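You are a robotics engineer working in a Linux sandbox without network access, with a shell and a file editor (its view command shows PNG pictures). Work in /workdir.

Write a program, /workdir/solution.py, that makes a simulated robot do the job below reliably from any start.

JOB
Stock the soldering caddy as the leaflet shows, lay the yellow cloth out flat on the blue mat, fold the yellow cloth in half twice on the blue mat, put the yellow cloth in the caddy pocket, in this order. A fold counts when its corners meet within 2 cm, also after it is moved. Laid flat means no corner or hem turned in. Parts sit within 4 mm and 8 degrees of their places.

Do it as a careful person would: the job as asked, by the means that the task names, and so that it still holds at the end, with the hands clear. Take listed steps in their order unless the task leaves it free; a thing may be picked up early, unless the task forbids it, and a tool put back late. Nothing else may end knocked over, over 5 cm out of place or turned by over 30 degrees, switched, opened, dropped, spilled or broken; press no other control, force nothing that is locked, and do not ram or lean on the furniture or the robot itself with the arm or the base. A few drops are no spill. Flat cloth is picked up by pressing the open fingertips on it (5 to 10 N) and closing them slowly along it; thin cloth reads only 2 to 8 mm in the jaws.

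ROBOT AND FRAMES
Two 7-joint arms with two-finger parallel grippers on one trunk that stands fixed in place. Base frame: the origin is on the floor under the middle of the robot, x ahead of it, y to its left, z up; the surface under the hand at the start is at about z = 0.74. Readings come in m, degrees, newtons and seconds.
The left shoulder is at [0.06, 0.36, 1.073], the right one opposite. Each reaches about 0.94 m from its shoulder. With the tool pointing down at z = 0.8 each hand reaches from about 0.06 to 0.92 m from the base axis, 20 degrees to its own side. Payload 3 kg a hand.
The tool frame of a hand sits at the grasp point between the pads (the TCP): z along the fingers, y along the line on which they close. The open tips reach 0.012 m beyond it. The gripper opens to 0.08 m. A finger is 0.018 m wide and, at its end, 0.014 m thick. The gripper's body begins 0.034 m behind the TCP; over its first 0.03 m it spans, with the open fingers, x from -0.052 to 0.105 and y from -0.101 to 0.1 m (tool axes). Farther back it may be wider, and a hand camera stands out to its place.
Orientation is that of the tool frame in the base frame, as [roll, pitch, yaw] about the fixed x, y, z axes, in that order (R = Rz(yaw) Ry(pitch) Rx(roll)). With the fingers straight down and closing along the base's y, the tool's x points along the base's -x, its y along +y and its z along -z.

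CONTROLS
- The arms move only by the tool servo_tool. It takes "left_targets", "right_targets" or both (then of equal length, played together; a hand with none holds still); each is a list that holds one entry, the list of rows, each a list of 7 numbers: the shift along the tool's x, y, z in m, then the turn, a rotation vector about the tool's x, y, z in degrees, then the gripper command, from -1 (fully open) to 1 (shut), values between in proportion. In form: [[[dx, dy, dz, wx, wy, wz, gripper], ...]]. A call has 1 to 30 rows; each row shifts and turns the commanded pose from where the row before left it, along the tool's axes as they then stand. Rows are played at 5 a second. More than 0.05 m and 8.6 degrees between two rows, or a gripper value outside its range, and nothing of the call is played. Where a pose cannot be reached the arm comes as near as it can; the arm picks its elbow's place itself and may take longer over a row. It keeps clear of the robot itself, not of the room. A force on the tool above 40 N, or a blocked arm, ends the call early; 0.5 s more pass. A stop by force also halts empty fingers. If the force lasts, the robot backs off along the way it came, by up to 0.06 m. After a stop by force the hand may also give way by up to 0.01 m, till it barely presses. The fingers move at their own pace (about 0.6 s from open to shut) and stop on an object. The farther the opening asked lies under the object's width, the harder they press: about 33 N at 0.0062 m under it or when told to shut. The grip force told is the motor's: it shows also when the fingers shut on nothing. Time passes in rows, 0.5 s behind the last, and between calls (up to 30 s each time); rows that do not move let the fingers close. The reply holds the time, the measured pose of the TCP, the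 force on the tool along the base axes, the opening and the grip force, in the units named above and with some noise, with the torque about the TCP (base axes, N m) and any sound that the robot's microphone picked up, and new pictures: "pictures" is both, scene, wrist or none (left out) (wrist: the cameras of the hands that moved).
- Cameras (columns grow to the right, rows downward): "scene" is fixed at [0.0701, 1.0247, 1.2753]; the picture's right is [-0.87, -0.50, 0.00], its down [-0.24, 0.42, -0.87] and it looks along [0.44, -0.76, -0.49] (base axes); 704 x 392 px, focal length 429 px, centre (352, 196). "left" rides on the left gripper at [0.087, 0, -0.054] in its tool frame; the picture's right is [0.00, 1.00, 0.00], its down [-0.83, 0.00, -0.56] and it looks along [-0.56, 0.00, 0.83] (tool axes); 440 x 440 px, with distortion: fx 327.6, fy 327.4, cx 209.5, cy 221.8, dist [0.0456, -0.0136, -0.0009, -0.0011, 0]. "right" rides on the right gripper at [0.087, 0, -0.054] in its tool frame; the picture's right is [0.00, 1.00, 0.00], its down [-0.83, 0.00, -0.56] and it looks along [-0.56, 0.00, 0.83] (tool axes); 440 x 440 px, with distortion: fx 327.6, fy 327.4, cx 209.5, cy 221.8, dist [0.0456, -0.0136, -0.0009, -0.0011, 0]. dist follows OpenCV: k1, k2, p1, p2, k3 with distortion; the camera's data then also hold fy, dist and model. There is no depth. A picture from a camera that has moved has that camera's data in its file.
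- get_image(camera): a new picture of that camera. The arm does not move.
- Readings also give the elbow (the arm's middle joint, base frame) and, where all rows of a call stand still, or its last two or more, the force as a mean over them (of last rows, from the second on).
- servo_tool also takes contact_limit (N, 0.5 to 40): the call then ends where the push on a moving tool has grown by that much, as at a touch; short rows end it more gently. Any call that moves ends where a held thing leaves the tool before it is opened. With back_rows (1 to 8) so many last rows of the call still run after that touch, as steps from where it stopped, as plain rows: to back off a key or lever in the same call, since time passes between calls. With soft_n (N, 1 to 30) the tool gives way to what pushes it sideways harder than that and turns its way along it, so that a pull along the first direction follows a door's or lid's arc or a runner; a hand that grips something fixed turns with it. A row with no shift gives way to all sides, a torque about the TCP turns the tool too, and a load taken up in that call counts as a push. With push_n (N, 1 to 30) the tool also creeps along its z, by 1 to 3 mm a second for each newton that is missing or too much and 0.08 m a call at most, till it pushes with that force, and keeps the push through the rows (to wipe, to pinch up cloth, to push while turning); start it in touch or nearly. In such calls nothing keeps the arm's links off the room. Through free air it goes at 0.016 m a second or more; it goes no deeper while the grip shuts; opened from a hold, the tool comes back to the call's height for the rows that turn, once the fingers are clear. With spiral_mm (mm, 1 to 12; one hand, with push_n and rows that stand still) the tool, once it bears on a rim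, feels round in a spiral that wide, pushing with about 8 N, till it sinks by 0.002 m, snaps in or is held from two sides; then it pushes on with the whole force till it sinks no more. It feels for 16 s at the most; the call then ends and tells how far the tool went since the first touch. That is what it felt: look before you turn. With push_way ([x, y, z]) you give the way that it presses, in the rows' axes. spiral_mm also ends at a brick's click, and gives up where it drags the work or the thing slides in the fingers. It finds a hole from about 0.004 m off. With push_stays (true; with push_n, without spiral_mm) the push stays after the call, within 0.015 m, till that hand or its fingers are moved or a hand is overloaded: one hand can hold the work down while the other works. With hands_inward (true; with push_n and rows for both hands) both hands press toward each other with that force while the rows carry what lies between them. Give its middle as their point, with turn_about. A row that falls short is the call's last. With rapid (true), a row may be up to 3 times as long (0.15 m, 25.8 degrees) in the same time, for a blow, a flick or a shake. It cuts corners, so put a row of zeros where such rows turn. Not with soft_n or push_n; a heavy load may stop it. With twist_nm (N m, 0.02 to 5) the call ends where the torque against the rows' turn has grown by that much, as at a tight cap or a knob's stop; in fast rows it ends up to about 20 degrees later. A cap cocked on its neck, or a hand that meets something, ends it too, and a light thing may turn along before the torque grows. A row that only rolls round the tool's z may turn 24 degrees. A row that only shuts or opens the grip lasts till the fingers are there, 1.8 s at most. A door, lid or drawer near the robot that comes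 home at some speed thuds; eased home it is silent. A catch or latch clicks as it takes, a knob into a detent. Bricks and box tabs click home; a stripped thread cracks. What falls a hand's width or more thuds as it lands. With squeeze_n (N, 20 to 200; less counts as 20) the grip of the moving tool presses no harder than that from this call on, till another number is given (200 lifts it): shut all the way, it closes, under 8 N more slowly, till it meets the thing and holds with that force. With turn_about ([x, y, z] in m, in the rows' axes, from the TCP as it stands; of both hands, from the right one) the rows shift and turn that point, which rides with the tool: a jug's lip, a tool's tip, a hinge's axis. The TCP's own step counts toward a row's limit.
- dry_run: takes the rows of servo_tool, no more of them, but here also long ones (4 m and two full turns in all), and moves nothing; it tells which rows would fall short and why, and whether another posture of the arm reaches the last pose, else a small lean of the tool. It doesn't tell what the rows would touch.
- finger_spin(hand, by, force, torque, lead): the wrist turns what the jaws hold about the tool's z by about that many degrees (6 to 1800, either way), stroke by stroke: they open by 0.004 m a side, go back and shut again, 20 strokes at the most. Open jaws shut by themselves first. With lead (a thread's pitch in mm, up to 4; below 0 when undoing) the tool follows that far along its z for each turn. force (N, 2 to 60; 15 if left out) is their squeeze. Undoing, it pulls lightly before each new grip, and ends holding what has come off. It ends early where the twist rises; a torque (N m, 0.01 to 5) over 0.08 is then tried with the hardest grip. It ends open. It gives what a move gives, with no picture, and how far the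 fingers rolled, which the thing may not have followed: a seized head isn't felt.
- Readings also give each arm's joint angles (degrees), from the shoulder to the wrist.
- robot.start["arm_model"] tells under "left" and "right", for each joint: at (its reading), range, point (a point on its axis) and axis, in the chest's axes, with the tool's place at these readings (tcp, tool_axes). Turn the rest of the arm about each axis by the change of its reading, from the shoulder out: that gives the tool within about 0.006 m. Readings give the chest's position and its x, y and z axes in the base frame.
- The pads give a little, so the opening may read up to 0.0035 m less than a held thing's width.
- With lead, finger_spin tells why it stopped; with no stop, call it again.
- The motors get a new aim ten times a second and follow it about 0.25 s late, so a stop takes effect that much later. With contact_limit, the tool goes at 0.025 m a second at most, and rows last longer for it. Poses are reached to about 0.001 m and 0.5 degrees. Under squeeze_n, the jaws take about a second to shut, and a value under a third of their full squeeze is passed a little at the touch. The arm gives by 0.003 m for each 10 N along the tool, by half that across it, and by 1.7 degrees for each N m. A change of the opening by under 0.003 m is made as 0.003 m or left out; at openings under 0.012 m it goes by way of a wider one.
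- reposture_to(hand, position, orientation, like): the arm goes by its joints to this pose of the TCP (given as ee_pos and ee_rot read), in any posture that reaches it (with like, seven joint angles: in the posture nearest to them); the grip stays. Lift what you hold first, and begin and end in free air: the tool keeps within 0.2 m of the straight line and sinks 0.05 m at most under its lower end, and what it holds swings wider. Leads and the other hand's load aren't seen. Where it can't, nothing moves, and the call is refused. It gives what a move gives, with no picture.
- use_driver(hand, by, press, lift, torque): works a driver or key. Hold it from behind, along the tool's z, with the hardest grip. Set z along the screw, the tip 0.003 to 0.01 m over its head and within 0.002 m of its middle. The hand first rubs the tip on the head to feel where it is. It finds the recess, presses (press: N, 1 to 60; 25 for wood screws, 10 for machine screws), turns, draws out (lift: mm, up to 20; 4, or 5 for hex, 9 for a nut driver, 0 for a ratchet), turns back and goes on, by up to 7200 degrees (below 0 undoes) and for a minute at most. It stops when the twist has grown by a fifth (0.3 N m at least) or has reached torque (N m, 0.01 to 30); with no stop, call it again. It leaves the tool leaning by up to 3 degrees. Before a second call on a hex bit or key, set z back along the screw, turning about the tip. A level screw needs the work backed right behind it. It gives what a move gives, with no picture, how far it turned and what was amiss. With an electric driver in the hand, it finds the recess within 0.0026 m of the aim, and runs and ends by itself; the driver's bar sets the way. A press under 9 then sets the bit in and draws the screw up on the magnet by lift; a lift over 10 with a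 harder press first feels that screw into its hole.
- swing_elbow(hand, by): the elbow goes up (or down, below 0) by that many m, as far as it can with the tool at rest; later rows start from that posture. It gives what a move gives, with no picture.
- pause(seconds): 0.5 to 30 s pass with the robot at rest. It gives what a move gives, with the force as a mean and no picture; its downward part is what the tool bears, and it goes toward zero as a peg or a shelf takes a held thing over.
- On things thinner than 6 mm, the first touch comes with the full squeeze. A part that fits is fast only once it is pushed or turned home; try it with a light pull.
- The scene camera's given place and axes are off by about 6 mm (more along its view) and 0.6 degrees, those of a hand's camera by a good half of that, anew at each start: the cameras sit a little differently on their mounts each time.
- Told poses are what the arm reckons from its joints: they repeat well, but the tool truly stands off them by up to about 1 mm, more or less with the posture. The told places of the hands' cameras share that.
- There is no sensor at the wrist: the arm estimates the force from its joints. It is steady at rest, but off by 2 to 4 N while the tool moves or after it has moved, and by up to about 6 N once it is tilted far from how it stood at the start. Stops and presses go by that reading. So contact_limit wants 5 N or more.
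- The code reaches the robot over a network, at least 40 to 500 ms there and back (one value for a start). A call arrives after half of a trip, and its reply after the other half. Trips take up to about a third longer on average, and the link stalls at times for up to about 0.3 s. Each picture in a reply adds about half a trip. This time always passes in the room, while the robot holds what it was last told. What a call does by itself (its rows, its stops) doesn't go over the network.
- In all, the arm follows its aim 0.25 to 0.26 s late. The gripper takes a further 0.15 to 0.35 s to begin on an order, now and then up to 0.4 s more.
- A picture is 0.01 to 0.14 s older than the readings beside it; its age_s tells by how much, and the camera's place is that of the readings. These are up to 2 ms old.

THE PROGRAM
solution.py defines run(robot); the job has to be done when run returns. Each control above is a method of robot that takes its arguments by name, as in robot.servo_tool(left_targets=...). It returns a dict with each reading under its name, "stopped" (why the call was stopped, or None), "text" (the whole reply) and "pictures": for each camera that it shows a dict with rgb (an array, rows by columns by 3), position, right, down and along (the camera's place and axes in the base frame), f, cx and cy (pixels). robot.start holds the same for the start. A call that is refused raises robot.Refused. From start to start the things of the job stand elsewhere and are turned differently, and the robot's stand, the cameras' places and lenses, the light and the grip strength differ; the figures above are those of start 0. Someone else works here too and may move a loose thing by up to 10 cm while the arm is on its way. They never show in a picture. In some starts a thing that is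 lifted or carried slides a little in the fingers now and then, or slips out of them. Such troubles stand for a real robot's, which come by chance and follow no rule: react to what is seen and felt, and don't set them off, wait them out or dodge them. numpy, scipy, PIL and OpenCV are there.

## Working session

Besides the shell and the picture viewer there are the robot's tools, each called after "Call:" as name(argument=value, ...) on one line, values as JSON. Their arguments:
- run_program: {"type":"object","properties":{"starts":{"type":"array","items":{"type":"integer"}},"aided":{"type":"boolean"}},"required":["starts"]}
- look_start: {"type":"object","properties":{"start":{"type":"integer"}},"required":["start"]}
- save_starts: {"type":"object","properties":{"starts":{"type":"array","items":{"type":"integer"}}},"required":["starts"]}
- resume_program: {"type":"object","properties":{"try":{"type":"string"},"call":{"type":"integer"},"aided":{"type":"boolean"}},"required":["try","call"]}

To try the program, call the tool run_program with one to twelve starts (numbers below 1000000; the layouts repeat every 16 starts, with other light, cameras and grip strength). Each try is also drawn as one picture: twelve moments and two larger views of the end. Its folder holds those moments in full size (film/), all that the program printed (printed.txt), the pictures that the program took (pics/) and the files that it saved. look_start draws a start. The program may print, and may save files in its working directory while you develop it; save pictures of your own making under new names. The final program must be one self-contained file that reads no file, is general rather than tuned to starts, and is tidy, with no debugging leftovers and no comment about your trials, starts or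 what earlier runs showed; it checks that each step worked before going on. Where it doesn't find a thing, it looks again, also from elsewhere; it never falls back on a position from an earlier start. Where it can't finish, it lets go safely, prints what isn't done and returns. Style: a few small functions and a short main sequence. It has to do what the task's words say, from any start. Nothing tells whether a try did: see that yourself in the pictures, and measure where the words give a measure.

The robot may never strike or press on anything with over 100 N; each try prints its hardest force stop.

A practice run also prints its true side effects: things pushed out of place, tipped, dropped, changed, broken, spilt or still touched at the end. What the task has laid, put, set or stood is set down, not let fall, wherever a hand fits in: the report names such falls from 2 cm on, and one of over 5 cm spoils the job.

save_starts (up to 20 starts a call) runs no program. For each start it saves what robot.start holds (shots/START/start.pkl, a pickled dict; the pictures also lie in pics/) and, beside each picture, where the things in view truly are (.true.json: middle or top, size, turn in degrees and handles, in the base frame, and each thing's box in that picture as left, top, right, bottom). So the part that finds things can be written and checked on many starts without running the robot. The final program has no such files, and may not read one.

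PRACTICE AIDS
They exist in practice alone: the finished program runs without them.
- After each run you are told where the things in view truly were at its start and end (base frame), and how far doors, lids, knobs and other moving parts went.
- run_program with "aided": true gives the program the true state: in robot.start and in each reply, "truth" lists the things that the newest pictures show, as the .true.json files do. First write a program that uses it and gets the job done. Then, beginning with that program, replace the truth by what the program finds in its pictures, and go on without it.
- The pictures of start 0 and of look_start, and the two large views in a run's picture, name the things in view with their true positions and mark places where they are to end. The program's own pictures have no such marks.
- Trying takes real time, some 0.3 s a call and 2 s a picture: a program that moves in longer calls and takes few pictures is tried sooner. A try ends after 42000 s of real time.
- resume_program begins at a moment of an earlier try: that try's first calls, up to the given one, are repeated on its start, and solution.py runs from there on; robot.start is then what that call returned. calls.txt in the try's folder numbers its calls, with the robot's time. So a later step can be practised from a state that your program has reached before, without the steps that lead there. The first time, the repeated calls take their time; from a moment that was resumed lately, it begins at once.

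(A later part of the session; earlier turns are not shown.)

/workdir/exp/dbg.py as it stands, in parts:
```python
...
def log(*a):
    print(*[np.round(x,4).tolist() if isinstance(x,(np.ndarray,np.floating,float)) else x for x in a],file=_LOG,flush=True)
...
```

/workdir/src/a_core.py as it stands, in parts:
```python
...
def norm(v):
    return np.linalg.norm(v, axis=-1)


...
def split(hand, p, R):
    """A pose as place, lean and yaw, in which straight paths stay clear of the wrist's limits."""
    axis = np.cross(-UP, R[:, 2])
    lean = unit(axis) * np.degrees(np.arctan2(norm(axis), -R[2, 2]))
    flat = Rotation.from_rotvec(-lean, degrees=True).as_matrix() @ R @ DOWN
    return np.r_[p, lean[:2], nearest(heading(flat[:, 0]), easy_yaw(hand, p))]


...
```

```bash
cd /workdir && for s in 688 690 692 695 697 698 701 703 705 707 710 715; do echo == $s; grep -n -A1 -E "STOP" runs/043_start$s/log.txt | grep -v "changed by as much" | grep -v "^--" | cut -c1-210 | grep -B0 -A1 STOP | grep -v "^--"; done 2>&1 | head -90; cat runs/043_start707/printed.txt
```

```text
== 688
69:  STOP 263.1 stopped in row 16 (right hand): the held thing left the tool; the commanded pose is now the measured one
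70-pinched Pinch 1 stretch [ 0.28 -0.01] t 265.2 real 1526 | l [0.5445, -0.2356, 0.7561] F [0.5, -1.4, 1.2] w 0.0036 | r [0.5098, -0.3851, 0.7551] F [0.5, -1.3, 1.0] w 0.0106
165:  STOP 747.5 stopped in row 14 (right hand): the held thing left the tool; the commanded pose is now the measured one
166-pinched Ridge 1 stretch [0.25 0.1 ] t 749.6 real 4182 | l [0.5557, -0.165, 0.7543] F [1.2, -0.6, 0.0] w 0.0024 | r [0.6241, -0.4091, 0.7545] F [0.4, -0.8, 1.2] w 0.0029
== 690
31:  STOP 110.0 stopped in row 16 (right hand): the held thing left the tool; the commanded pose is now the measured one
32-pinched Pinch 1 stretch [0.19] t 112.2 real 354 | r [0.6388, -0.0481, 0.7572] F [-0.4, -0.1, 1.6] w 0.0028
45:  STOP 188.7 stopped in row 16 (left hand): the held thing left the tool; the commanded pose is now the measured one
46-pinched Pinch 1 stretch [ 0.3  -0.03] t 190.4 real 896 | l [0.642, -0.1428, 0.755] F [0.1, 0.0, 2.0] w 0.011 | r [0.5056, -0.2847, 0.7545] F [1.3, 1.6, 1.8] w 0.003
63:  STOP 279.0 stopped in row 16 (left hand): the held thing left the tool; the commanded pose is now the measured one
64-pinched Pinch 1 stretch [0.26 0.23] t 280.7 real 1312 | l [0.7024, 0.012, 0.755] F [-1.8, 0.6, 1.0] w 0.0032 | r [0.7337, -0.1967, 0.7549] F [0.3, 1.3, 1.4] w 0.003
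122:  STOP 579.1 stopped in row 8 (left hand): the held thing left the tool; the commanded pose is now the measured one
123-lip grip t 579.1 real 3152 | l [0.4852, -0.0075, 0.7573] F [-0.3, 1.8, -0.2] w 0.0048 | r [0.4726, -0.2775, 0.7549] F [0.6, 0.6, 3.0] w 0.0051
153:  STOP 739.1 stopped in row 13 (left hand): the held thing left the tool; the commanded pose is now the measured one
154-pinched Ridge 1 stretch [0.17 0.07] t 740.8 real 3970 | l [0.5853, -0.0095, 0.7554] F [-0.9, 2.0, 2.3] w 0.003 | r [0.5933, -0.266, 0.7548] F [0.5, 1.0, 1.4] w 0.003
163:  STOP 782.2 stopped in row 8 (left hand): the force on the tool passed its limit at 52 N (the readings are from after the stop); the commanded pose is now the mea
164-first grip t 790.4 real 4327 | l [0.5028, -0.0923, 0.7568] F [0.0, 2.1, 3.2] w 0.0028 | r [0.5846, -0.1777, 0.7568] F [0.3, 1.2, 8.4] w 0.0035
== 692
168:  STOP 866.2 stopped in row 13 (left hand): the held thing left the tool; the commanded pose is now the measured one
169-pinched Ridge 1 stretch [0.12 0.02] t 867.9 real 4692 | l [0.4078, -0.1248, 0.7545] F [0.5, 0.7, 0.9] w 0.0024 | r [0.5103, -0.3551, 0.7565] F [1.1, 0.3, 2.6] w 0.0022
== 695
47:  STOP 181.7 stopped in row 16 (right hand): the held thing left the tool; the commanded pose is now the measured one
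48-pinched Pinch 1 stretch [0.25 0.07] t 183.3 real 862 | l [0.5702, -0.1571, 0.7545] F [0.2, 1.3, -0.2] w 0.0028 | r [0.6022, -0.3265, 0.7569] F [0.4, -2.2, 0.8] w 0.0071
89:  STOP 396.9 stopped in row 16 (right hand): the force on the tool passed its limit at 50 N (the readings are from after the stop); the commanded pose is now the m
90-pinched Pinch 1 stretch [0.03] t 398.5 real 2392 | r [0.5633, -0.345, 0.7546] F [-0.1, 0.4, 3.5] w 0.0037
118:  STOP 551.6 stopped in row 12 (right hand): the force on the tool passed its limit at 52 N (the readings are from after the stop); the commanded pose is now the m
119-pinched Pinch 1 stretch [ 0.15 -0.06] t 558.1 real 3256 | l [0.43, -0.1353, 0.7541] F [2.1, 0.2, 4.7] w 0.0037 | r [0.4659, -0.4073, 0.754] F [0.6, -0.3, 1.9] w 0.0034
== 697
37:  STOP 143.1 stopped in row 16 (right hand): the held thing left the tool; the commanded pose is now the measured one
38-pinched Pinch 1 stretch [0.3  0.05] t 144.7 real 616 | l [0.5642, -0.226, 0.7548] F [0.6, 0.5, 0.7] w 0.0031 | r [0.5764, -0.4235, 0.7584] F [0.4, 2.2, 5.3] w 0.0068
69:  STOP 314.4 stopped in row 16 (left hand): the held thing left the tool; the commanded pose is now the measured one
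70-pinched Pinch 1 stretch [0.24 0.16] t 316.5 real 1549 | l [0.6135, -0.0891, 0.7549] F [9.9, -8.2, -1.3] w 0.0024 | r [0.6901, -0.3427, 0.7549] F [-0.4, 0.1, -0.4] w 0.0031
191:  STOP 813.4 stopped in row 16 (right hand): the held thing left the tool; the commanded pose is now the measured one
192-pinched Pinch 1 stretch [0.31 0.16] t 815.1 real 4670 | l [0.6679, -0.1362, 0.7538] F [-0.5, -0.4, -0.5] w 0.0037 | r [0.6925, -0.4092, 0.7545] F [-1.0, 1.7, -0.4] w 0.002
== 698
35:  STOP 124.2 stopped in row 16 (right hand): the held thing left the tool; the commanded pose is now the measured one
36-pinched Pinch 1 stretch [0.25 0.1 ] t 125.7 real 524 | l [0.5393, -0.2079, 0.7556] F [0.0, 1.7, 1.8] w 0.0035 | r [0.6188, -0.3386, 0.7602] F [4.6, 1.3, 4.5] w 0.0035
194:  STOP 749.1 stopped in row 7 (right hand): the force on the tool passed its limit at 55 N (the readings are from after the stop); the commanded pose is now the me
195-pinched Ridge 1 stretch [0.25 0.07] t 755.7 real 4427 | l [0.5124, -0.2045, 0.7543] F [0.2, 2.7, 4.9] w 0.003 | r [0.5806, -0.4516, 0.7552] F [0.5, -0.8, 6.2] w 0.0027
== 701
35:  STOP 144.5 stopped in row 16 (right hand): the held thing left the tool; the commanded pose is now the measured one
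36-pinched Pinch 1 stretch [0.21 0.11] t 146.7 real 646 | l [0.4787, -0.225, 0.7549] F [-1.2, -0.4, 0.6] w 0.0032 | r [0.5875, -0.3359, 0.7621] F [1.3, 2.2, 4.5] w 0.0086
58:  STOP 276.2 stopped in row 16 (left hand): the held thing left the tool; the commanded pose is now the measured one
59-pinched Pinch 1 stretch [0.26 0.06] t 278.4 real 1523 | l [0.5011, -0.2269, 0.7549] F [-1.3, -1.1, 1.4] w 0.004 | r [0.5886, -0.4149, 0.7551] F [-2.5, 1.6, 1.7] w 0.0018
117:  STOP 578.4 stopped in row 7 (right hand): the force on the tool passed its limit at 48 N (the readings are from after the stop); the commanded pose is now the me
118-pinched Ridge 1 stretch [0.25 0.04] t 585.0 real 3248 | l [0.5549, -0.1557, 0.7536] F [-2.2, -0.5, 5.1] w 0.0032 | r [0.5521, -0.4083, 0.7561] F [-2.2, -1.0, 4.9] w 0.0032
== 703
36:  STOP 142.3 stopped in row 16 (left hand): the held thing left the tool; the commanded pose is now the measured one
37-tightened 0.197 to 0.263 t 142.3 real 677 | l [0.6023, -0.1231, 1.0423] F [0.6, -0.8, -0.3] w 0.0 | r [0.6719, -0.3831, 1.042] F [1.1, 0.3, 0.7] w 0.003
89:  STOP 417.5 stopped in row 16 (left hand): the held thing left the tool; the commanded pose is now the measured one
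90-pinched Pinch 1 stretch [0.28 0.13] t 419.0 real 2333 | l [0.6267, -0.1277, 0.7542] F [0.3, -0.8, -0.2] w 0.0104 | r [0.6607, -0.3941, 0.7541] F [-0.4, -0.3, 1.2] w 0.0033
121:  STOP 576.5 stopped in row 11 (left hand): the held thing left the tool; the commanded pose is now the measured one
122-first grip t 579.0 real 3340 | l [0.4327, -0.2339, 0.7576] F [0.5, -0.9, 1.3] w 0.0037 | r [0.527, -0.3053, 0.7577] F [-0.9, -0.8, 0.1] w 0.0019
189:  STOP 801.9 stopped in row 16 (right hand): the held thing left the tool; the commanded pose is now the measured one
190-pinched Pinch 1 stretch [0.24 0.14] t 803.4 real 4815 | l [0.5759, -0.1342, 0.7542] F [0.2, -1.0, 0.7] w 0.003 | r [0.6676, -0.3077, 0.755] F [0.7, -0.6, -0.3] w 0.0044
== 705
67:  STOP 258.7 stopped in row 1 (left hand): the force on the tool passed its limit at 62 N (the readings are from after the stop); the commanded pose is now the mea
68-close [[0.738, -0.321, 0.741], [0.449, -0.348, 0.75], [0.426, -0.061, 0.741], [0.714, -0.045, 0.741]] open 0.99 top 0.754 
72:  STOP 275.6 stopped in row 5 (left hand): the force on the tool passed its limit at 40 N (the readings are from after the stop); the commanded pose is now the mea
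73-  PINCH FAILED
== 707
65:  STOP 286.6 stopped in row 1 (left hand): the force on the tool passed its limit at 90 N (the readings are from after the stop); the commanded pose is now the mea
66-close [[0.698, -0.399, 0.743], [0.64, -0.128, 0.741], [0.368, -0.158, 0.744], [0.407, -0.447, 0.744]] open 0.99 top 0.751 
== 710
69:  STOP 240.2 stopped in row 14 (left hand): the arm was blocked (hand on the other arm); the commanded pose is now the measured one
70-  REGRIP right
71:  STOP 246.1 stopped in row 9 (left hand): the arm was blocked (hand on the other arm); the commanded pose is now the measured one
72:  STOP 248.9 stopped in row 9 (left hand): the arm was blocked (arm near the other arm); the commanded pose is now the measured one
73:  STOP 251.7 stopped in row 9 (left hand): the arm was blocked (arm near the other arm); the commanded pose is now the measured one
74-pinched Pinch 1 stretch [ 0.23 -0.09] t 253.2 real 1334 | l [0.3995, -0.2532, 0.7548] F [1.5, -0.5, 0.3] w 0.0026 | r [0.4435, -0.4543, 0.7546] F [-0.7, 0.4, 1.1] w 0.0026
75:  STOP 254.0 stopped in row 1 (left hand): the arm was blocked (arm near the other arm); the commanded pose is now the measured one
76-  LAG 254.0 10
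92:  STOP 337.1 stopped in row 16 (left hand): the held thing left the tool; the commanded pose is now the measured one
93-pinched Pinch 1 stretch [0.33 0.16] t 339.1 real 1830 | l [0.6211, -0.2134, 0.7607] F [-2.6, -4.5, 8.3] w 0.0026 | r [0.6799, -0.4126, 0.7548] F [-2.3, 1.6, 1.0] w 0.002
== 715
98:  STOP 437.6 stopped in row 1 (left hand): the arm was blocked (forearm on the other arm); the commanded pose is now the measured one
99-  LAG 437.6 8
100:  STOP 438.5 stopped in row 1 (left hand): the arm was blocked (arm near the other arm); the commanded pose is now the measured one
101-tightened 0.130 to 0.123 t 438.5 real 2544 | l [0.6303, -0.1954, 0.7569] F [-1.2, 0.2, -0.5] w 0.0023 | r [0.571, -0.3103, 0.756] F [1.5, -1.1, -1.8] w 0.003
109:  STOP 478.1 stopped in row 16 (right hand): the held thing left the tool; the commanded pose is now the measured one
110-pinched Pinch 1 stretch [0.31 0.12] t 480.0 real 2824 | l [0.6758, -0.1486, 0.7565] F [-1.1, 0.1, -0.4] w 0.0019 | r [0.6599, -0.3085, 0.7554] F [1.0, -1.3, -1.5] w 0.0042
119:  STOP 524.0 stopped in row 16 (left hand): the held thing left the tool; the commanded pose is now the measured one
120-pinched Pinch 1 stretch [ 0.21 -0.04] t 525.4 real 3137 | l [0.5007, -0.183, 0.7569] F [-2.0, 0.9, 4.4] w 0.003 | r [0.491, -0.3557, 0.7553] F [2.1, 1.3, 1.6] w 0.0034
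done 706.2
```

```bash
cd /workdir && for s in 705 707 710 698; do echo == $s; grep -E -A4 "wipe" runs/043_start$s/log.txt | grep -E "wipe|SHORT" | cut -c1-170 | head -24; done; cat src/d_bench.py
```

```text
== 705
  wipe left [0.7144, -0.0334] 0.0631 0.0107
  SHORT 211.6 {'left': [-0.019, 0.069, 0.115, 0.416, 0.277, -8.453]}
  SHORT 213.0 {'left': [-0.018, 0.068, 0.114, 0.316, 0.283, -8.452]}
  SHORT 213.9 {'left': [-0.018, 0.068, 0.114, 0.316, 0.283, -8.452]}
  wipe left [0.7158, -0.0315] 0.0618 0.0093
  SHORT 225.3 {'left': [-0.016, 0.063, 0.116, 0.112, 0.296, -7.618]}
  SHORT 226.7 {'left': [-0.016, 0.063, 0.115, 0.112, 0.296, -7.618]}
  SHORT 227.6 {'left': [-0.016, 0.063, 0.115, 0.112, 0.296, -7.618]}
  wipe left [0.7161, -0.0334] 0.0618 0.0107
  SHORT 294.6 {'left': [-0.019, 0.066, 0.117, 0.2, -0.012, -8.119]}
  SHORT 296.8 {'left': [-0.019, 0.063, 0.113, 0.2, -0.012, -8.119]}
  SHORT 297.6 {'left': [-0.018, 0.062, 0.112, 0.206, 0.088, -8.119]}
  SHORT 301.5 {'left': [-0.003, 0.0, -0.002, -0.496, 0.06, -0.001]}
  wipe left [0.7164, -0.0323] 0.0612 0.0093
  SHORT 309.2 {'left': [-0.02, 0.065, 0.117, 0.169, -0.511, -8.173]}
  SHORT 311.4 {'left': [-0.019, 0.063, 0.113, 0.168, -0.512, -8.273]}
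  SHORT 312.3 {'left': [-0.018, 0.062, 0.112, 0.168, -0.512, -8.273]}
== 707
  wipe right [0.4048, -0.465] 0.0603 0.0141
  wipe left [0.6412, -0.1291] 0.0739 0.01
  SHORT 233.5 {'left': [-0.003, -0.001, 0.0, -0.036, -0.137, 0.2]}
  wipe left [0.6519, -0.1095] 0.0636 0.0101
  SHORT 243.4 {'left': [-0.01, 0.04, 0.111, -0.007, 0.1, -5.503]}
  SHORT 244.4 {'left': [-0.01, 0.04, 0.111, -0.007, 0.1, -5.603]}
  SHORT 245.3 {'left': [-0.01, 0.04, 0.111, -0.007, 0.1, -5.603]}
  wipe left [0.3273, -0.1653] 0.0748 0.0142
  SHORT 359.4 {'left': [-0.002, -0.0, 0.002, 0.086, 0.05, 0.2]}
  wipe right [0.3863, -0.4435] 0.0568 0.014
  wipe left [0.3091, -0.1575] 0.0844 0.0142
  wipe left [0.6374, -0.1134] 0.0846 0.01
  SHORT 453.3 {'left': [-0.014, 0.079, 0.123, 0.002, 0.1, -10.555]}
  SHORT 454.7 {'left': [-0.014, 0.08, 0.123, -0.098, 0.102, -10.655]}
  SHORT 455.7 {'left': [-0.014, 0.08, 0.123, -0.098, 0.102, -10.655]}
  wipe left [0.6369, -0.1135] 0.0847 0.01
  SHORT 466.3 {'left': [-0.013, 0.082, 0.121, 0.098, -0.102, -10.99]}
  SHORT 467.7 {'left': [-0.013, 0.082, 0.121, 0.098, -0.102, -10.99]}
  SHORT 468.7 {'left': [-0.013, 0.082, 0.121, 0.098, -0.102, -10.99]}
  wipe left [0.3373, -0.1573] 0.0615 0.014
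== 710
  wipe left [0.3827, -0.2107] 0.0659 0.0141
  wipe left [0.3705, -0.2097] 0.0767 0.0141
  wipe left [0.3618, -0.2218] 0.0589 0.0141
  SHORT 488.6 {'left': [0.001, 0.001, -0.003, 0.027, -0.139, 0.04]}
  wipe left [0.646, -0.1683] 0.0666 0.0143
  SHORT 500.5 {'left': [-0.007, 0.059, 0.116, 0.095, 0.14, 2.383]}
  SHORT 502.6 {'left': [-0.007, 0.058, 0.114, 0.095, 0.14, 2.383]}
  SHORT 503.5 {'left': [-0.008, 0.057, 0.113, 0.095, 0.14, 2.383]}
  wipe left [0.3621, -0.2216] 0.0595 0.0141
  wipe left [0.6461, -0.1684] 0.0666 0.0143
  SHORT 525.2 {'left': [-0.012, 0.058, 0.115, 0.481, 0.231, 2.218]}
  SHORT 526.6 {'left': [-0.011, 0.058, 0.114, 0.383, 0.21, 2.219]}
  SHORT 527.4 {'left': [-0.011, 0.058, 0.114, 0.383, 0.21, 2.219]}
== 698
  wipe left [0.6579, -0.1505] 0.0631 0.0143
  SHORT 590.9 {'left': [-0.011, 0.051, 0.113, 0.594, 0.254, 1.974]}
  SHORT 593.1 {'left': [-0.012, 0.05, 0.11, 0.594, 0.254, 1.974]}
  SHORT 594.0 {'left': [-0.012, 0.05, 0.108, 0.594, 0.254, 1.974]}
  wipe left [0.6565, -0.1508] 0.0635 0.0143
  SHORT 603.6 {'left': [-0.014, 0.053, 0.115, 0.623, 0.155, 1.848]}
  SHORT 605.0 {'left': [-0.014, 0.054, 0.115, 0.458, 0.005, 1.85]}
  SHORT 605.9 {'left': [-0.014, 0.054, 0.115, 0.458, 0.005, 1.85]}
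# ---------------------------------------------------------------- the bench

CELL = 0.002
LEVELS = MAT + 0.0001 + np.r_[np.arange(0, 0.11, 0.002), np.arange(0.11, 0.28, 0.01)]
FIXTURES = [box((-0.135, -0.285, -0.032), (0.135, 0.215, -0.022)), box((-0.106, -0.271, -0.03), (0.106, 0.065, -0.018)),
            box((-0.122, -0.285, -0.03), (0.122, -0.27, -0.012)), box((-0.122, 0.06, -0.03), (0.122, 0.082, -0.012)),
            box((-0.106, -0.064, -0.02), (0.106, 0.065, 0)), box((-0.106, -0.271, -0.02), (0.106, -0.264, 0)),
            box((-0.106, -0.271, -0.02), (-0.1, 0, 0)), box((0.1, -0.271, -0.02), (0.106, 0, 0)),
            box((-0.2, -0.82, -0.032), (0.3, -0.775, 0.015))]
SHELF = np.array([0.25, 0.11, 0.285])


class Bench:
    """Where the caddy and the parts are, and where the mat has been seen to be free."""

    def __init__(self, caddy, parts, views):
        self.caddy, self.parts = caddy, parts
        board = placed(np.mgrid[-0.12:0.12:0.005, 0.085:0.205:0.005, -0.022:-0.021].reshape(3, -1).T, caddy)
        self.grey = np.nanmedian(np.vstack([sample(view.rgb, view.pixels(board), np.nan) for view in views]), 0)
        self.grid = np.mgrid[-0.36:0.46:CELL, -0.8:0.66:CELL, 0:1][..., 0].transpose(1, 2, 0) + above(caddy[0], 0)
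        self.free = self.grid[..., 0] < caddy[0][0] + np.where(self.grid[..., 1] < caddy[0][1] - 0.66, 0.28, 0.15)
        self.corner, self.pocket = placed(np.array([[-0.185, -0.285, 0], [0, -0.164, 0]]), caddy)[:, :2]

    def note(self, view):
        self.free |= sample((blue(view) | yellow(view)) & ~view.covered_by(view.fingers, 3), view.pixels(self.grid)) > 0.5
        return classify(view, self.parts, self.grey)

    def cells(self, points):
        return (points[..., :2] - self.grid[0, 0, :2]) / CELL

    def footprint(self, corners):
        mask = np.zeros(self.free.shape, np.uint8)
        return cv2.fillConvexPoly(mask, cv2.convexHull(np.int32(self.cells(corners)[:, ::-1] * 16)), 1, shift=4) > 0

    def solids(self, but=()):
        return [solid for part in self.parts if part.pose and part not in but for solid in part.at()]

    def heights(self, solids):
        """The height of everything on the bench; what is not known behind the board is taken to rise like the leaflet."""
        for solid in solids:
            self.free |= cv2.dilate(np.uint8(self.footprint(solid)), np.ones((7, 7))) > 0
        patches = ndimage.label(self.free)[0]
        heights = MAT + np.clip(2.7 * CELL * (cv2.distanceTransform(np.uint8(patches != patches[0, 0]), cv2.DIST_L2, 5) - 1), 0, 0.265)
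        for solid in [placed(corners, self.caddy) for corners in FIXTURES] + solids:
            faces, under = ConvexHull(solid).equations, self.footprint(solid)
            faces = faces[faces[:, 2] > 0.05]
            heights[under] = np.maximum(heights[under], ((self.grid[under][:, :2] @ faces[:, :2].T + faces[:, 3]) / -faces[:, 2]).min(1))
        return heights

    def under_shelf(self, pose):
        """Whether the hand keeps clear of the wall shelf behind the board."""
        return not (placed(placed(PALM_SKIN, pose), inverse(self.caddy)) > SHELF).all(1).any()

    def seat(self, part, yaw):
        return compose(self.caddy, (np.r_[part.hole, HOLE_FLOOR - CADDY_TOP + part.size[2] / 2], turn(UP, yaw)))


def skin(solids, step):
    """Points all over the faces of convex solids."""
    weights = np.array([(a, b, 40 - a - b) for a in range(41) for b in range(41 - a)]) / 40
    points = np.vstack([weights @ corners[face] for corners in solids for face in ConvexHull(corners).simplices])
    return points[np.unique(np.round(points / step), axis=0, return_index=True)[1]]


PALM_SKIN = skin(PALM, 0.008)
FINGER_SKIN = skin([box((-0.009, 0, -0.008), (0.009, 0.014, 0.012)), box((-0.0105, 0.005, -0.034), (0.0105, 0.027, -0.008))], 0.003)


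class Terrain:
    """The room that the bench leaves to a hand that comes straight down."""

    def __init__(self, bench, solids):
        self.bench, self.heights = bench, bench.heights(solids)
        gaps = [cv2.distanceTransform(np.uint8(self.heights < z), cv2.DIST_L2, 5) * CELL for z in LEVELS]
        self.gaps = np.array([0 * gaps[0]] + gaps, np.float32)

    def cell(self, points):
        return tuple(np.clip(np.int32(self.bench.cells(points) + 0.5), 0, np.array(self.heights.shape) - 1).T)

    def room(self, points):
        """The level distance from each point to anything that is as high."""
        return self.gaps[(np.searchsorted(LEVELS, points[:, 2]), *self.cell(points))] - CELL / 2

    def room_for_hand(self, pose, opening):
        finger = FINGER_SKIN + [0, opening / 2, 0]
        return min(self.room(placed(np.r_[finger, finger * [1, -1, 1]], raised(pose, -0.001))).min(),
                   self.room(placed(PALM_SKIN, raised(pose, -0.003))).min() - 0.005)

    def keep_off(self, p, R):
        """The place, drawn back as far as it takes to keep the gripper's body off the things on the bench."""
        places, palm = p + np.arange(0, 0.3, 0.005)[:, None] * [-1, 0, 0.3], PALM_SKIN @ R.T - 0.003 * UP
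        q = next((q for q in places if self.room(q + palm).min() > 0), p)  #DEV
        if norm(q - p) > 0.001 and p[2] < MAT + 0.06: log("  KEPT OFF", p, q - p)  #DEV
        return next((q for q in places if self.room(q + palm).min() > 0), p)
```

```bash
cd /workdir && sed -n 58,72p runs/043_start705/log.txt | cut -c1-200; grep -n -E " 25[0-9]\.[0-9]| 26[0-9]\.[0-9]| 27[0-9]\.[0-9]" runs/043_start705/calls.txt | cut -c1-200; head -3 runs/043_start705/calls.txt | cut -c1-300; echo; sed -n 58,68p runs/043_start707/log.txt | cut -c1-200; ls runs/043_start707 | head
```

```text
  SHORT 225.3 {'left': [-0.016, 0.063, 0.116, 0.112, 0.296, -7.618]}
  SHORT 226.7 {'left': [-0.016, 0.063, 0.115, 0.112, 0.296, -7.618]}
  SHORT 227.6 {'left': [-0.016, 0.063, 0.115, 0.112, 0.296, -7.618]}
close [[0.738, -0.321, 0.741], [0.455, -0.346, 0.755], [0.421, -0.065, 0.741], [0.714, -0.045, 0.741]] open 0.98 top 0.755 
  flat? 0.987 [0.2931, 0.2946] [0.006, 0.011, 0.008, 0.003] 0.0079
  flat? 0.987 [0.2931, 0.2946] [0.006, 0.011, 0.008, 0.003] 0.0079
lip grip t 249.5 real 1186 | l [0.439, -0.0714, 0.7595] F [5.0, -0.7, 9.1] w 0.0018 | r [0.4618, -0.3351, 0.7553] F [1.1, -0.2, 1.9] w 0.0018
lip gaps [276, 277, 277, 282, 391, 395] xy [[738, -321], [463, -345], [438, -64], [714, -45]] z [1, 16, 5, 1] top 16 open 0.97
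over gaps [99, 100, 277, 283, 294, 300] xy [[738, -321], [641, -329], [614, -48], [714, -45]] z [1, 20, 5, 1] top 20 open 0.65
  STOP 258.7 stopped in row 1 (left hand): the force on the tool passed its limit at 62 N (the readings are from after the stop); the commanded pose is now the mea
close [[0.738, -0.321, 0.741], [0.449, -0.348, 0.75], [0.426, -0.061, 0.741], [0.714, -0.045, 0.741]] open 0.99 top 0.754 
  ridge margins [0.173, 0.043, 0.195, 0.071, 0.043]
  flat? 0.994 [0.2954, 0.2942] [0.007, 0.011, 0.008, 0.001] 0.0076
  plan 3.7664 left [[0.7188, -0.0518], [0.7386, -0.3121]] 0.1422
  STOP 275.6 stopped in row 5 (left hand): the force on the tool passed its limit at 40 N (the readings are from after the stop); the commanded pose is now the mea
111:111 253.1 s servo_tool
112:112 256.2 s servo_tool
113:113 258.7 s servo_tool
114:114 260.1 s servo_tool
115:115 263.7 s servo_tool
116:116 267.2 s servo_tool
117:117 267.4 s get_image
118:118 271.4 s servo_tool
119:119 274.1 s servo_tool
120:120 275.6 s servo_tool
121:121 277.4 s servo_tool
122:122 278.2 s servo_tool
1 1.3 s servo_tool
2 4.6 s servo_tool
3 6.5 s reposture_to

  SHORT 245.3 {'left': [-0.01, 0.04, 0.111, -0.007, 0.1, -5.603]}
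close [[0.698, -0.399, 0.744], [0.64, -0.128, 0.741], [0.362, -0.158, 0.741], [0.412, -0.446, 0.751]] open 1.0 top 0.752 
  flat? 0.997 [0.2936, 0.2949] [0.002, 0.012, 0.004, 0.001] 0.0078
  flat? 0.997 [0.2936, 0.2949] [0.002, 0.012, 0.004, 0.001] 0.0078
lip grip t 277.0 real 1405 | l [0.3789, -0.1691, 0.7579] F [-1.6, -0.1, 4.9] w 0.0055 | r [0.4205, -0.4339, 0.755] F [0.6, 1.4, 1.0] w 0.0018
lip gaps [268, 277, 280, 291, 384, 404] xy [[698, -399], [640, -128], [374, -157], [422, -444]] z [4, 1, 3, 15] top 16 open 0.98
over gaps [87, 101, 277, 289, 290, 306] xy [[698, -399], [640, -128], [553, -130], [599, -415]] z [4, 1, 8, 19] top 19 open 0.65
  STOP 286.6 stopped in row 1 (left hand): the force on the tool passed its limit at 90 N (the readings are from after the stop); the commanded pose is now the mea
close [[0.698, -0.399, 0.743], [0.64, -0.128, 0.741], [0.368, -0.158, 0.744], [0.407, -0.447, 0.744]] open 0.99 top 0.751 
  ridge margins [0.191, 0.027, 0.286, 0.057, 0.02]
  flat? 0.992 [0.2927, 0.2944] [0.004, 0.012, 0.003, 0.001] 0.008
calls.txt
film
film.png
log.txt
pics
printed.txt
solution.py
```

```bash
cd /workdir && cat t_pic.py; python3 t_pic.py 043 707 "lip grip"; ls runs/043_start707/pics | wc -l; ls runs/043_start707/pics | head -50 | tr '\n' ' '; sed -n 72,76p runs/043_start705/log.txt | cut -c1-200; grep -h "lip grip" runs/043_start*/log.txt | cut -c1-170
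```

```text
# t_pic.py RUN START pattern -> picture numbers whose camera lies nearest to the logged hand places
import sys,re,glob,json,numpy as np
r='runs/%s_start%s/'%(sys.argv[1],sys.argv[2])
P=[(f.split('/')[-1][:-5],json.load(open(f))) for f in sorted(glob.glob(r+'pics/*.json')) if 'true' not in f]
for l in open(r+'log.txt'):
    if re.search(sys.argv[3],l):
        out=[]
        for h,p in re.findall(r'\| ([lr]) (\[[^\]]*\])',l):
            p=np.array(eval(p)); best=[]
            for n,j in P:
                if n[4]==h and 'position' in j:
                    rt,dn,al=(np.array(j[k]) for k in('right','down','along')); x=-.83*dn-.56*al; z=-.56*dn+.83*al
                    best.append((np.linalg.norm(np.array(j['position'])-.087*x+.054*z-p),n))
            out.append(min(best)[1][:5].replace('_',''))
        print(l[:40].strip(),*out)
lip grip t 277.0 real 1405 | l [0.3789, 308l 297r
lip grip t 555.8 real 2831 | l [0.3491, 308l 297r
118
000_left.json 000_left.png 000_right.json 000_right.png 000_scene.json 000_scene.png 005_left.json 005_left.png 007_left.json 007_left.png 010_left.json 010_left.png 012_left.json 012_left.png 016_left.json 016_left.png 019_left.json 019_left.png 023_left.json 023_left.png 027_right.json 027_right.png 030_right.json 030_right.png 032_right.json 032_right.png 043_right.json 043_right.png 047_right.json 047_right.png 052_right.json 052_right.png 067_right.json 067_right.png 087_right.json 087_right.png 109_right.json 109_right.png 113_right.json 113_right.png 128_right.json 128_right.png 138_right.json 138_right.png 152_right.json 152_right.png 170_right.json 170_right.png 175_right.json 175_right.png   STOP 275.6 stopped in row 5 (left hand): the force on the tool passed its limit at 40 N (the readings are from after the stop); the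 commanded pose is now the mea
  PINCH FAILED
  unwind right [-10.2, -10.3, 28.8, 116.6, 8.3, 82.1, 16.3] [28.3, -8.9, -7.1, 116.5, 2.6, 81.6, 20.8]
state [[0.738, -0.321, 0.741], [0.449, -0.348, 0.75], [0.426, -0.061, 0.741], [0.714, -0.045, 0.741]] open 0.99 top 0.754 
  flat? 0.987 [0.2934, 0.2936] [0.006, 0.01, 0.009, 0.002] 0.0071
lip grip t 317.4 real 1823 | l [0.4577, -0.2067, 0.7555] F [0.0, -0.8, -2.4] w 0.0 | r [0.518, -0.4635, 0.756] F [0.8, -1.6, 1.6] w 0.0024
lip grip t 596.3 real 3415 | l [0.4489, -0.1908, 0.756] F [1.0, -0.9, -2.4] w 0.0019 | r [0.5033, -0.4422, 0.7558] F [1.7, -1.1, 1.8] w 0.0031
lip grip t 703.9 real 3929 | l [0.4337, -0.1937, 0.7553] F [2.1, -0.3, -0.4] w 0.0113 | r [0.4987, -0.445, 0.755] F [0.7, -0.4, 1.2] w 0.0019
lip grip t 351.3 real 1654 | l [0.4607, -0.0197, 0.7553] F [-1.2, 0.4, 0.8] w 0.0025 | r [0.4752, -0.2878, 0.7551] F [-0.4, 0.8, 0.6] w 0.0018
lip grip t 579.1 real 3152 | l [0.4852, -0.0075, 0.7573] F [-0.3, 1.8, -0.2] w 0.0048 | r [0.4726, -0.2775, 0.7549] F [0.6, 0.6, 3.0] w 0.0051
lip grip t 704.2 real 3777 | l [0.4596, -0.0125, 0.7558] F [-1.0, 1.9, 1.3] w 0.0025 | r [0.4636, -0.2743, 0.7552] F [0.3, 1.1, 1.4] w 0.0018
lip grip t 374.1 real 1856 | l [0.301, -0.163, 0.7557] F [-0.6, 1.5, -0.4] w 0.0 | r [0.4062, -0.4015, 0.7553] F [1.4, -0.6, 1.8] w 0.0019
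lip grip t 584.1 real 3079 | l [0.3006, -0.1664, 0.7549] F [1.0, 1.1, -0.6] w 0.0026 | r [0.4236, -0.4064, 0.7555] F [0.9, 0.3, 0.5] w 0.0026
lip grip t 829.3 real 4514 | l [0.293, -0.168, 0.7552] F [0.5, 1.8, -0.5] w 0.0024 | r [0.401, -0.4116, 0.7554] F [1.2, 0.0, 1.1] w 0.008
lip grip t 384.8 real 1870 | l [0.4071, -0.1704, 0.7553] F [-0.7, 0.0, 0.3] w 0.0017 | r [0.454, -0.4342, 0.7552] F [0.8, 0.3, 0.9] w 0.0017
lip grip t 781.2 real 4504 | l [0.4259, -0.1679, 0.7554] F [0.1, 1.5, 0.4] w 0.0 | r [0.4601, -0.4299, 0.7554] F [-0.5, 1.4, 0.9] w 0.0024
lip grip t 271.9 real 1449 | l [0.3794, -0.233, 0.7557] F [1.0, 1.1, 0.7] w 0.0019 | r [0.4375, -0.4908, 0.7548] F [2.4, -1.6, -0.5] w 0.0019
lip grip t 624.8 real 3746 | l [0.3848, -0.2269, 0.7553] F [-1.2, 2.7, 2.1] w 0.0019 | r [0.4539, -0.4855, 0.7546] F [1.3, -0.8, 1.1] w 0.0019
lip grip t 714.6 real 4230 | l [0.3879, -0.2313, 0.755] F [0.4, 2.7, 0.1] w 0.0019 | r [0.4538, -0.4905, 0.7578] F [1.6, -1.2, 6.1] w 0.0024
lip grip t 547.9 real 3030 | l [0.4246, -0.1523, 0.7545] F [-0.4, -0.1, 1.2] w 0.0018 | r [0.4312, -0.4211, 0.7548] F [-1.8, 0.3, 0.8] w 0.0061
lip grip t 847.0 real 4832 | l [0.4184, -0.1495, 0.7562] F [0.2, -2.4, 2.7] w 0.0054 | r [0.4362, -0.4071, 0.7552] F [-0.4, 0.1, 1.0] w 0.0025
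lip grip t 384.9 real 2144 | l [0.3838, -0.1621, 0.7575] F [0.6, 2.2, 5.6] w 0.0019 | r [0.4342, -0.424, 0.7546] F [0.0, 0.4, 1.0] w 0.0022
lip grip t 486.3 real 2700 | l [0.3945, -0.1849, 0.7552] F [0.2, -0.2, 0.1] w 0.0019 | r [0.4472, -0.4451, 0.7549] F [0.5, -0.3, 0.4] w 0.0022
lip grip t 249.5 real 1186 | l [0.439, -0.0714, 0.7595] F [5.0, -0.7, 9.1] w 0.0018 | r [0.4618, -0.3351, 0.7553] F [1.1, -0.2, 1.9] w 0.0018
lip grip t 337.4 real 1532 | l [0.4363, -0.0708, 0.7578] F [-1.6, -0.3, 7.3] w 0.0023 | r [0.4571, -0.3352, 0.7548] F [1.9, -0.2, 0.1] w 0.0018
lip grip t 277.0 real 1405 | l [0.3789, -0.1691, 0.7579] F [-1.6, -0.1, 4.9] w 0.0055 | r [0.4205, -0.4339, 0.755] F [0.6, 1.4, 1.0] w 0.0018
lip grip t 555.8 real 2831 | l [0.3491, -0.1692, 0.7559] F [0.0, -0.2, 0.3] w 0.0018 | r [0.4078, -0.4302, 0.7551] F [0.7, 1.9, -1.9] w 0.0018
lip grip t 598.0 real 3326 | l [0.3816, -0.2209, 0.7553] F [0.5, 0.5, -1.1] w 0.0017 | r [0.444, -0.4795, 0.7551] F [-1.1, 0.4, 1.1] w 0.0017
lip grip t 210.6 real 1126 | l [0.4338, -0.1353, 0.7551] F [-1.5, 0.4, -0.2] w 0.0106 | r [0.4887, -0.3901, 0.7551] F [-1.0, 1.8, 0.2] w 0.0019
lip grip t 770.7 real 4527 | l [0.4158, -0.1371, 0.7553] F [-1.1, 0.6, -0.7] w 0.0087 | r [0.4952, -0.3879, 0.7556] F [-0.8, 1.8, 1.5] w 0.0019
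```

```bash
cd /workdir && cat > t_unc.py <<'E'
# uncurl table: near corners before/after
import sys,re,glob,numpy as np
def state(l):
    c=np.array(eval(l[6:l.index(' open')])); q=c[:,:2]-c[:,:2].mean(0)
    o=[int(np.argmax(q@d)) for d in ((-1,.8),(.8,1),(1,-.8),(-.8,-1))]; c=c[o]
    L=[np.linalg.norm(c[i,:2]-c[j,:2])*1000 for i,j in ((0,1),(3,2),(0,3),(1,2))]
    return ((c[:,2]-.74)*1000).round().astype(int),np.round(L).astype(int),l.split('open ')[1].split()[0]
for f in sorted(glob.glob('runs/%s_start*/log.txt'%sys.argv[1])):
    L=open(f).read().split('\n')
    for k,l in enumerate(L):
        if l.startswith('lip grip'):
            b=[x for x in L[:k] if x.startswith('close')][-1]; a=[x for x in L[k:] if x.startswith('close')][:1]
            if not a: continue
            b,a=state(b),state(a[0]); w=[float(x)*1000 for x in re.findall(r' w ([0-9.]+)',l)]
            print(f[14:17],'L z%2d len%d w%4.1f -> z%2d len%d'%(b[0][0],b[1][0],w[0],a[0][0],a[1][0]),'| R z%2d len%d w%4.1f -> z%2d len%d'%(b[0][3],b[1][1],w[1],a[0][3],a[1][1]),'| near',b[1][2],a[1][2],'far z',b[0][1:3],'open',b[2],a[2])
E
python3 t_unc.py 043; cat t_flaw.py | head -40
```

```text
688 L z 1 len296 w 0.0 -> z 5 len197 | R z13 len288 w 2.4 -> z23 len279 | near 282 250 far z [11 10] open 0.98 0.8
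688 L z15 len282 w 1.9 -> z 7 len292 | R z 9 len290 w 3.1 -> z16 len283 | near 275 275 far z [8 9] open 0.96 0.94
688 L z 7 len288 w11.3 -> z 9 len289 | R z 8 len295 w 1.9 -> z 3 len294 | near 288 282 far z [1 1] open 0.98 0.97
690 L z 3 len291 w 2.5 -> z 1 len281 | R z21 len283 w 1.8 -> z13 len292 | near 280 287 far z [5 2] open 0.99 0.97
690 L z 1 len284 w 4.8 -> z 1 len275 | R z11 len290 w 5.1 -> z18 len290 | near 295 217 far z [7 3] open 0.95 0.81
690 L z 2 len291 w 2.5 -> z 1 len268 | R z11 len293 w 1.8 -> z 4 len296 | near 281 286 far z [10  1] open 0.96 0.94
692 L z 1 len290 w 0.0 -> z 1 len278 | R z14 len289 w 1.9 -> z 9 len294 | near 282 216 far z [3 1] open 0.97 0.9
692 L z 1 len289 w 2.6 -> z 1 len275 | R z14 len290 w 2.6 -> z13 len291 | near 285 284 far z [12  6] open 0.97 0.97
692 L z 1 len268 w 2.4 -> z 1 len268 | R z 3 len291 w 8.0 -> z 6 len285 | near 287 288 far z [15 15] open 0.98 0.96
697 L z13 len287 w 1.7 -> z10 len292 | R z17 len288 w 1.7 -> z12 len293 | near 288 289 far z [1 1] open 0.99 1.0
697 L z 1 len295 w 0.0 -> z 1 len283 | R z 1 len287 w 2.4 -> z 1 len271 | near 286 212 far z [ 1 12] open 0.98 0.82
698 L z15 len286 w 1.9 -> z 6 len294 | R z15 len285 w 1.9 -> z 7 len291 | near 283 288 far z [1 1] open 0.97 0.98
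698 L z10 len292 w 1.9 -> z 8 len295 | R z14 len286 w 1.9 -> z10 len290 | near 295 294 far z [ 1 10] open 0.95 0.97
698 L z17 len289 w 1.9 -> z 8 len296 | R z 4 len296 w 2.4 -> z 1 len282 | near 285 294 far z [1 1] open 0.99 0.99
701 L z13 len287 w 1.8 -> z 7 len293 | R z 1 len293 w 6.1 -> z 1 len273 | near 291 287 far z [2 1] open 0.98 0.97
701 L z 6 len282 w 5.4 -> z 1 len277 | R z 4 len281 w 2.5 -> z 6 len276 | near 268 270 far z [1 4] open 0.94 0.91
703 L z12 len288 w 1.9 -> z12 len286 | R z 1 len273 w 2.2 -> z 4 len278 | near 274 273 far z [ 1 16] open 0.97 0.96
703 L z14 len287 w 1.9 -> z11 len290 | R z 1 len270 w 2.2 -> z 1 len274 | near 288 289 far z [1 4] open 0.97 0.97
705 L z 1 len294 w 1.8 -> z 1 len288 | R z15 len284 w 1.8 -> z10 len290 | near 283 288 far z [1 1] open 0.98 0.99
705 L z 1 len288 w 2.3 -> z 4 len284 | R z10 len290 w 1.8 -> z10 len292 | near 288 289 far z [1 1] open 0.99 0.98
707 L z 1 len280 w 5.5 -> z 4 len274 | R z11 len290 w 1.8 -> z 4 len295 | near 292 292 far z [1 4] open 1.0 0.99
707 L z20 len279 w 1.8 -> z14 len291 | R z13 len289 w 1.8 -> z 6 len294 | near 280 285 far z [6 1] open 0.99 1.0
710 L z16 len285 w 1.7 -> z11 len293 | R z11 len284 w 1.7 -> z 7 len288 | near 288 287 far z [ 5 12] open 0.99 0.99
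715 L z 1 len281 w10.6 -> z 1 len275 | R z14 len286 w 1.9 -> z 6 len292 | near 261 265 far z [7 2] open 0.96 0.97
715 L z12 len287 w 8.7 -> z 1 len286 | R z 9 len292 w 1.9 -> z 7 len288 | near 279 283 far z [11  1] open 0.98 0.97
from off import *
SETUP=eval(open('exp/res.py').readline()[6:]); S.log=lambda *a: print(a[1],(a[2]*1000).round(),a[3]*1000,round(a[4]*1000),end=' ')
for run in sorted(glob.glob('runs/028_*')):
    s=int(run.split('start')[1]); b=np.array(start_truth(s)['caddy board']['centre'][:2])-[.185,.25]
    for f in pics(run)[1:]:
        v=view(f)
        if v.at[2]>1.15 and v.R[2,2]<-.85 and abs(v.at[1]-b[1]+.2)<.04:
            v.aim(np.array(SETUP[s][2])); sh=S.cloth_in(v)
            if sh.area>.92*.295**2: print(s,os.path.basename(f)[:3],end=' '); print('->',round(sh.flaw()*1000))
```

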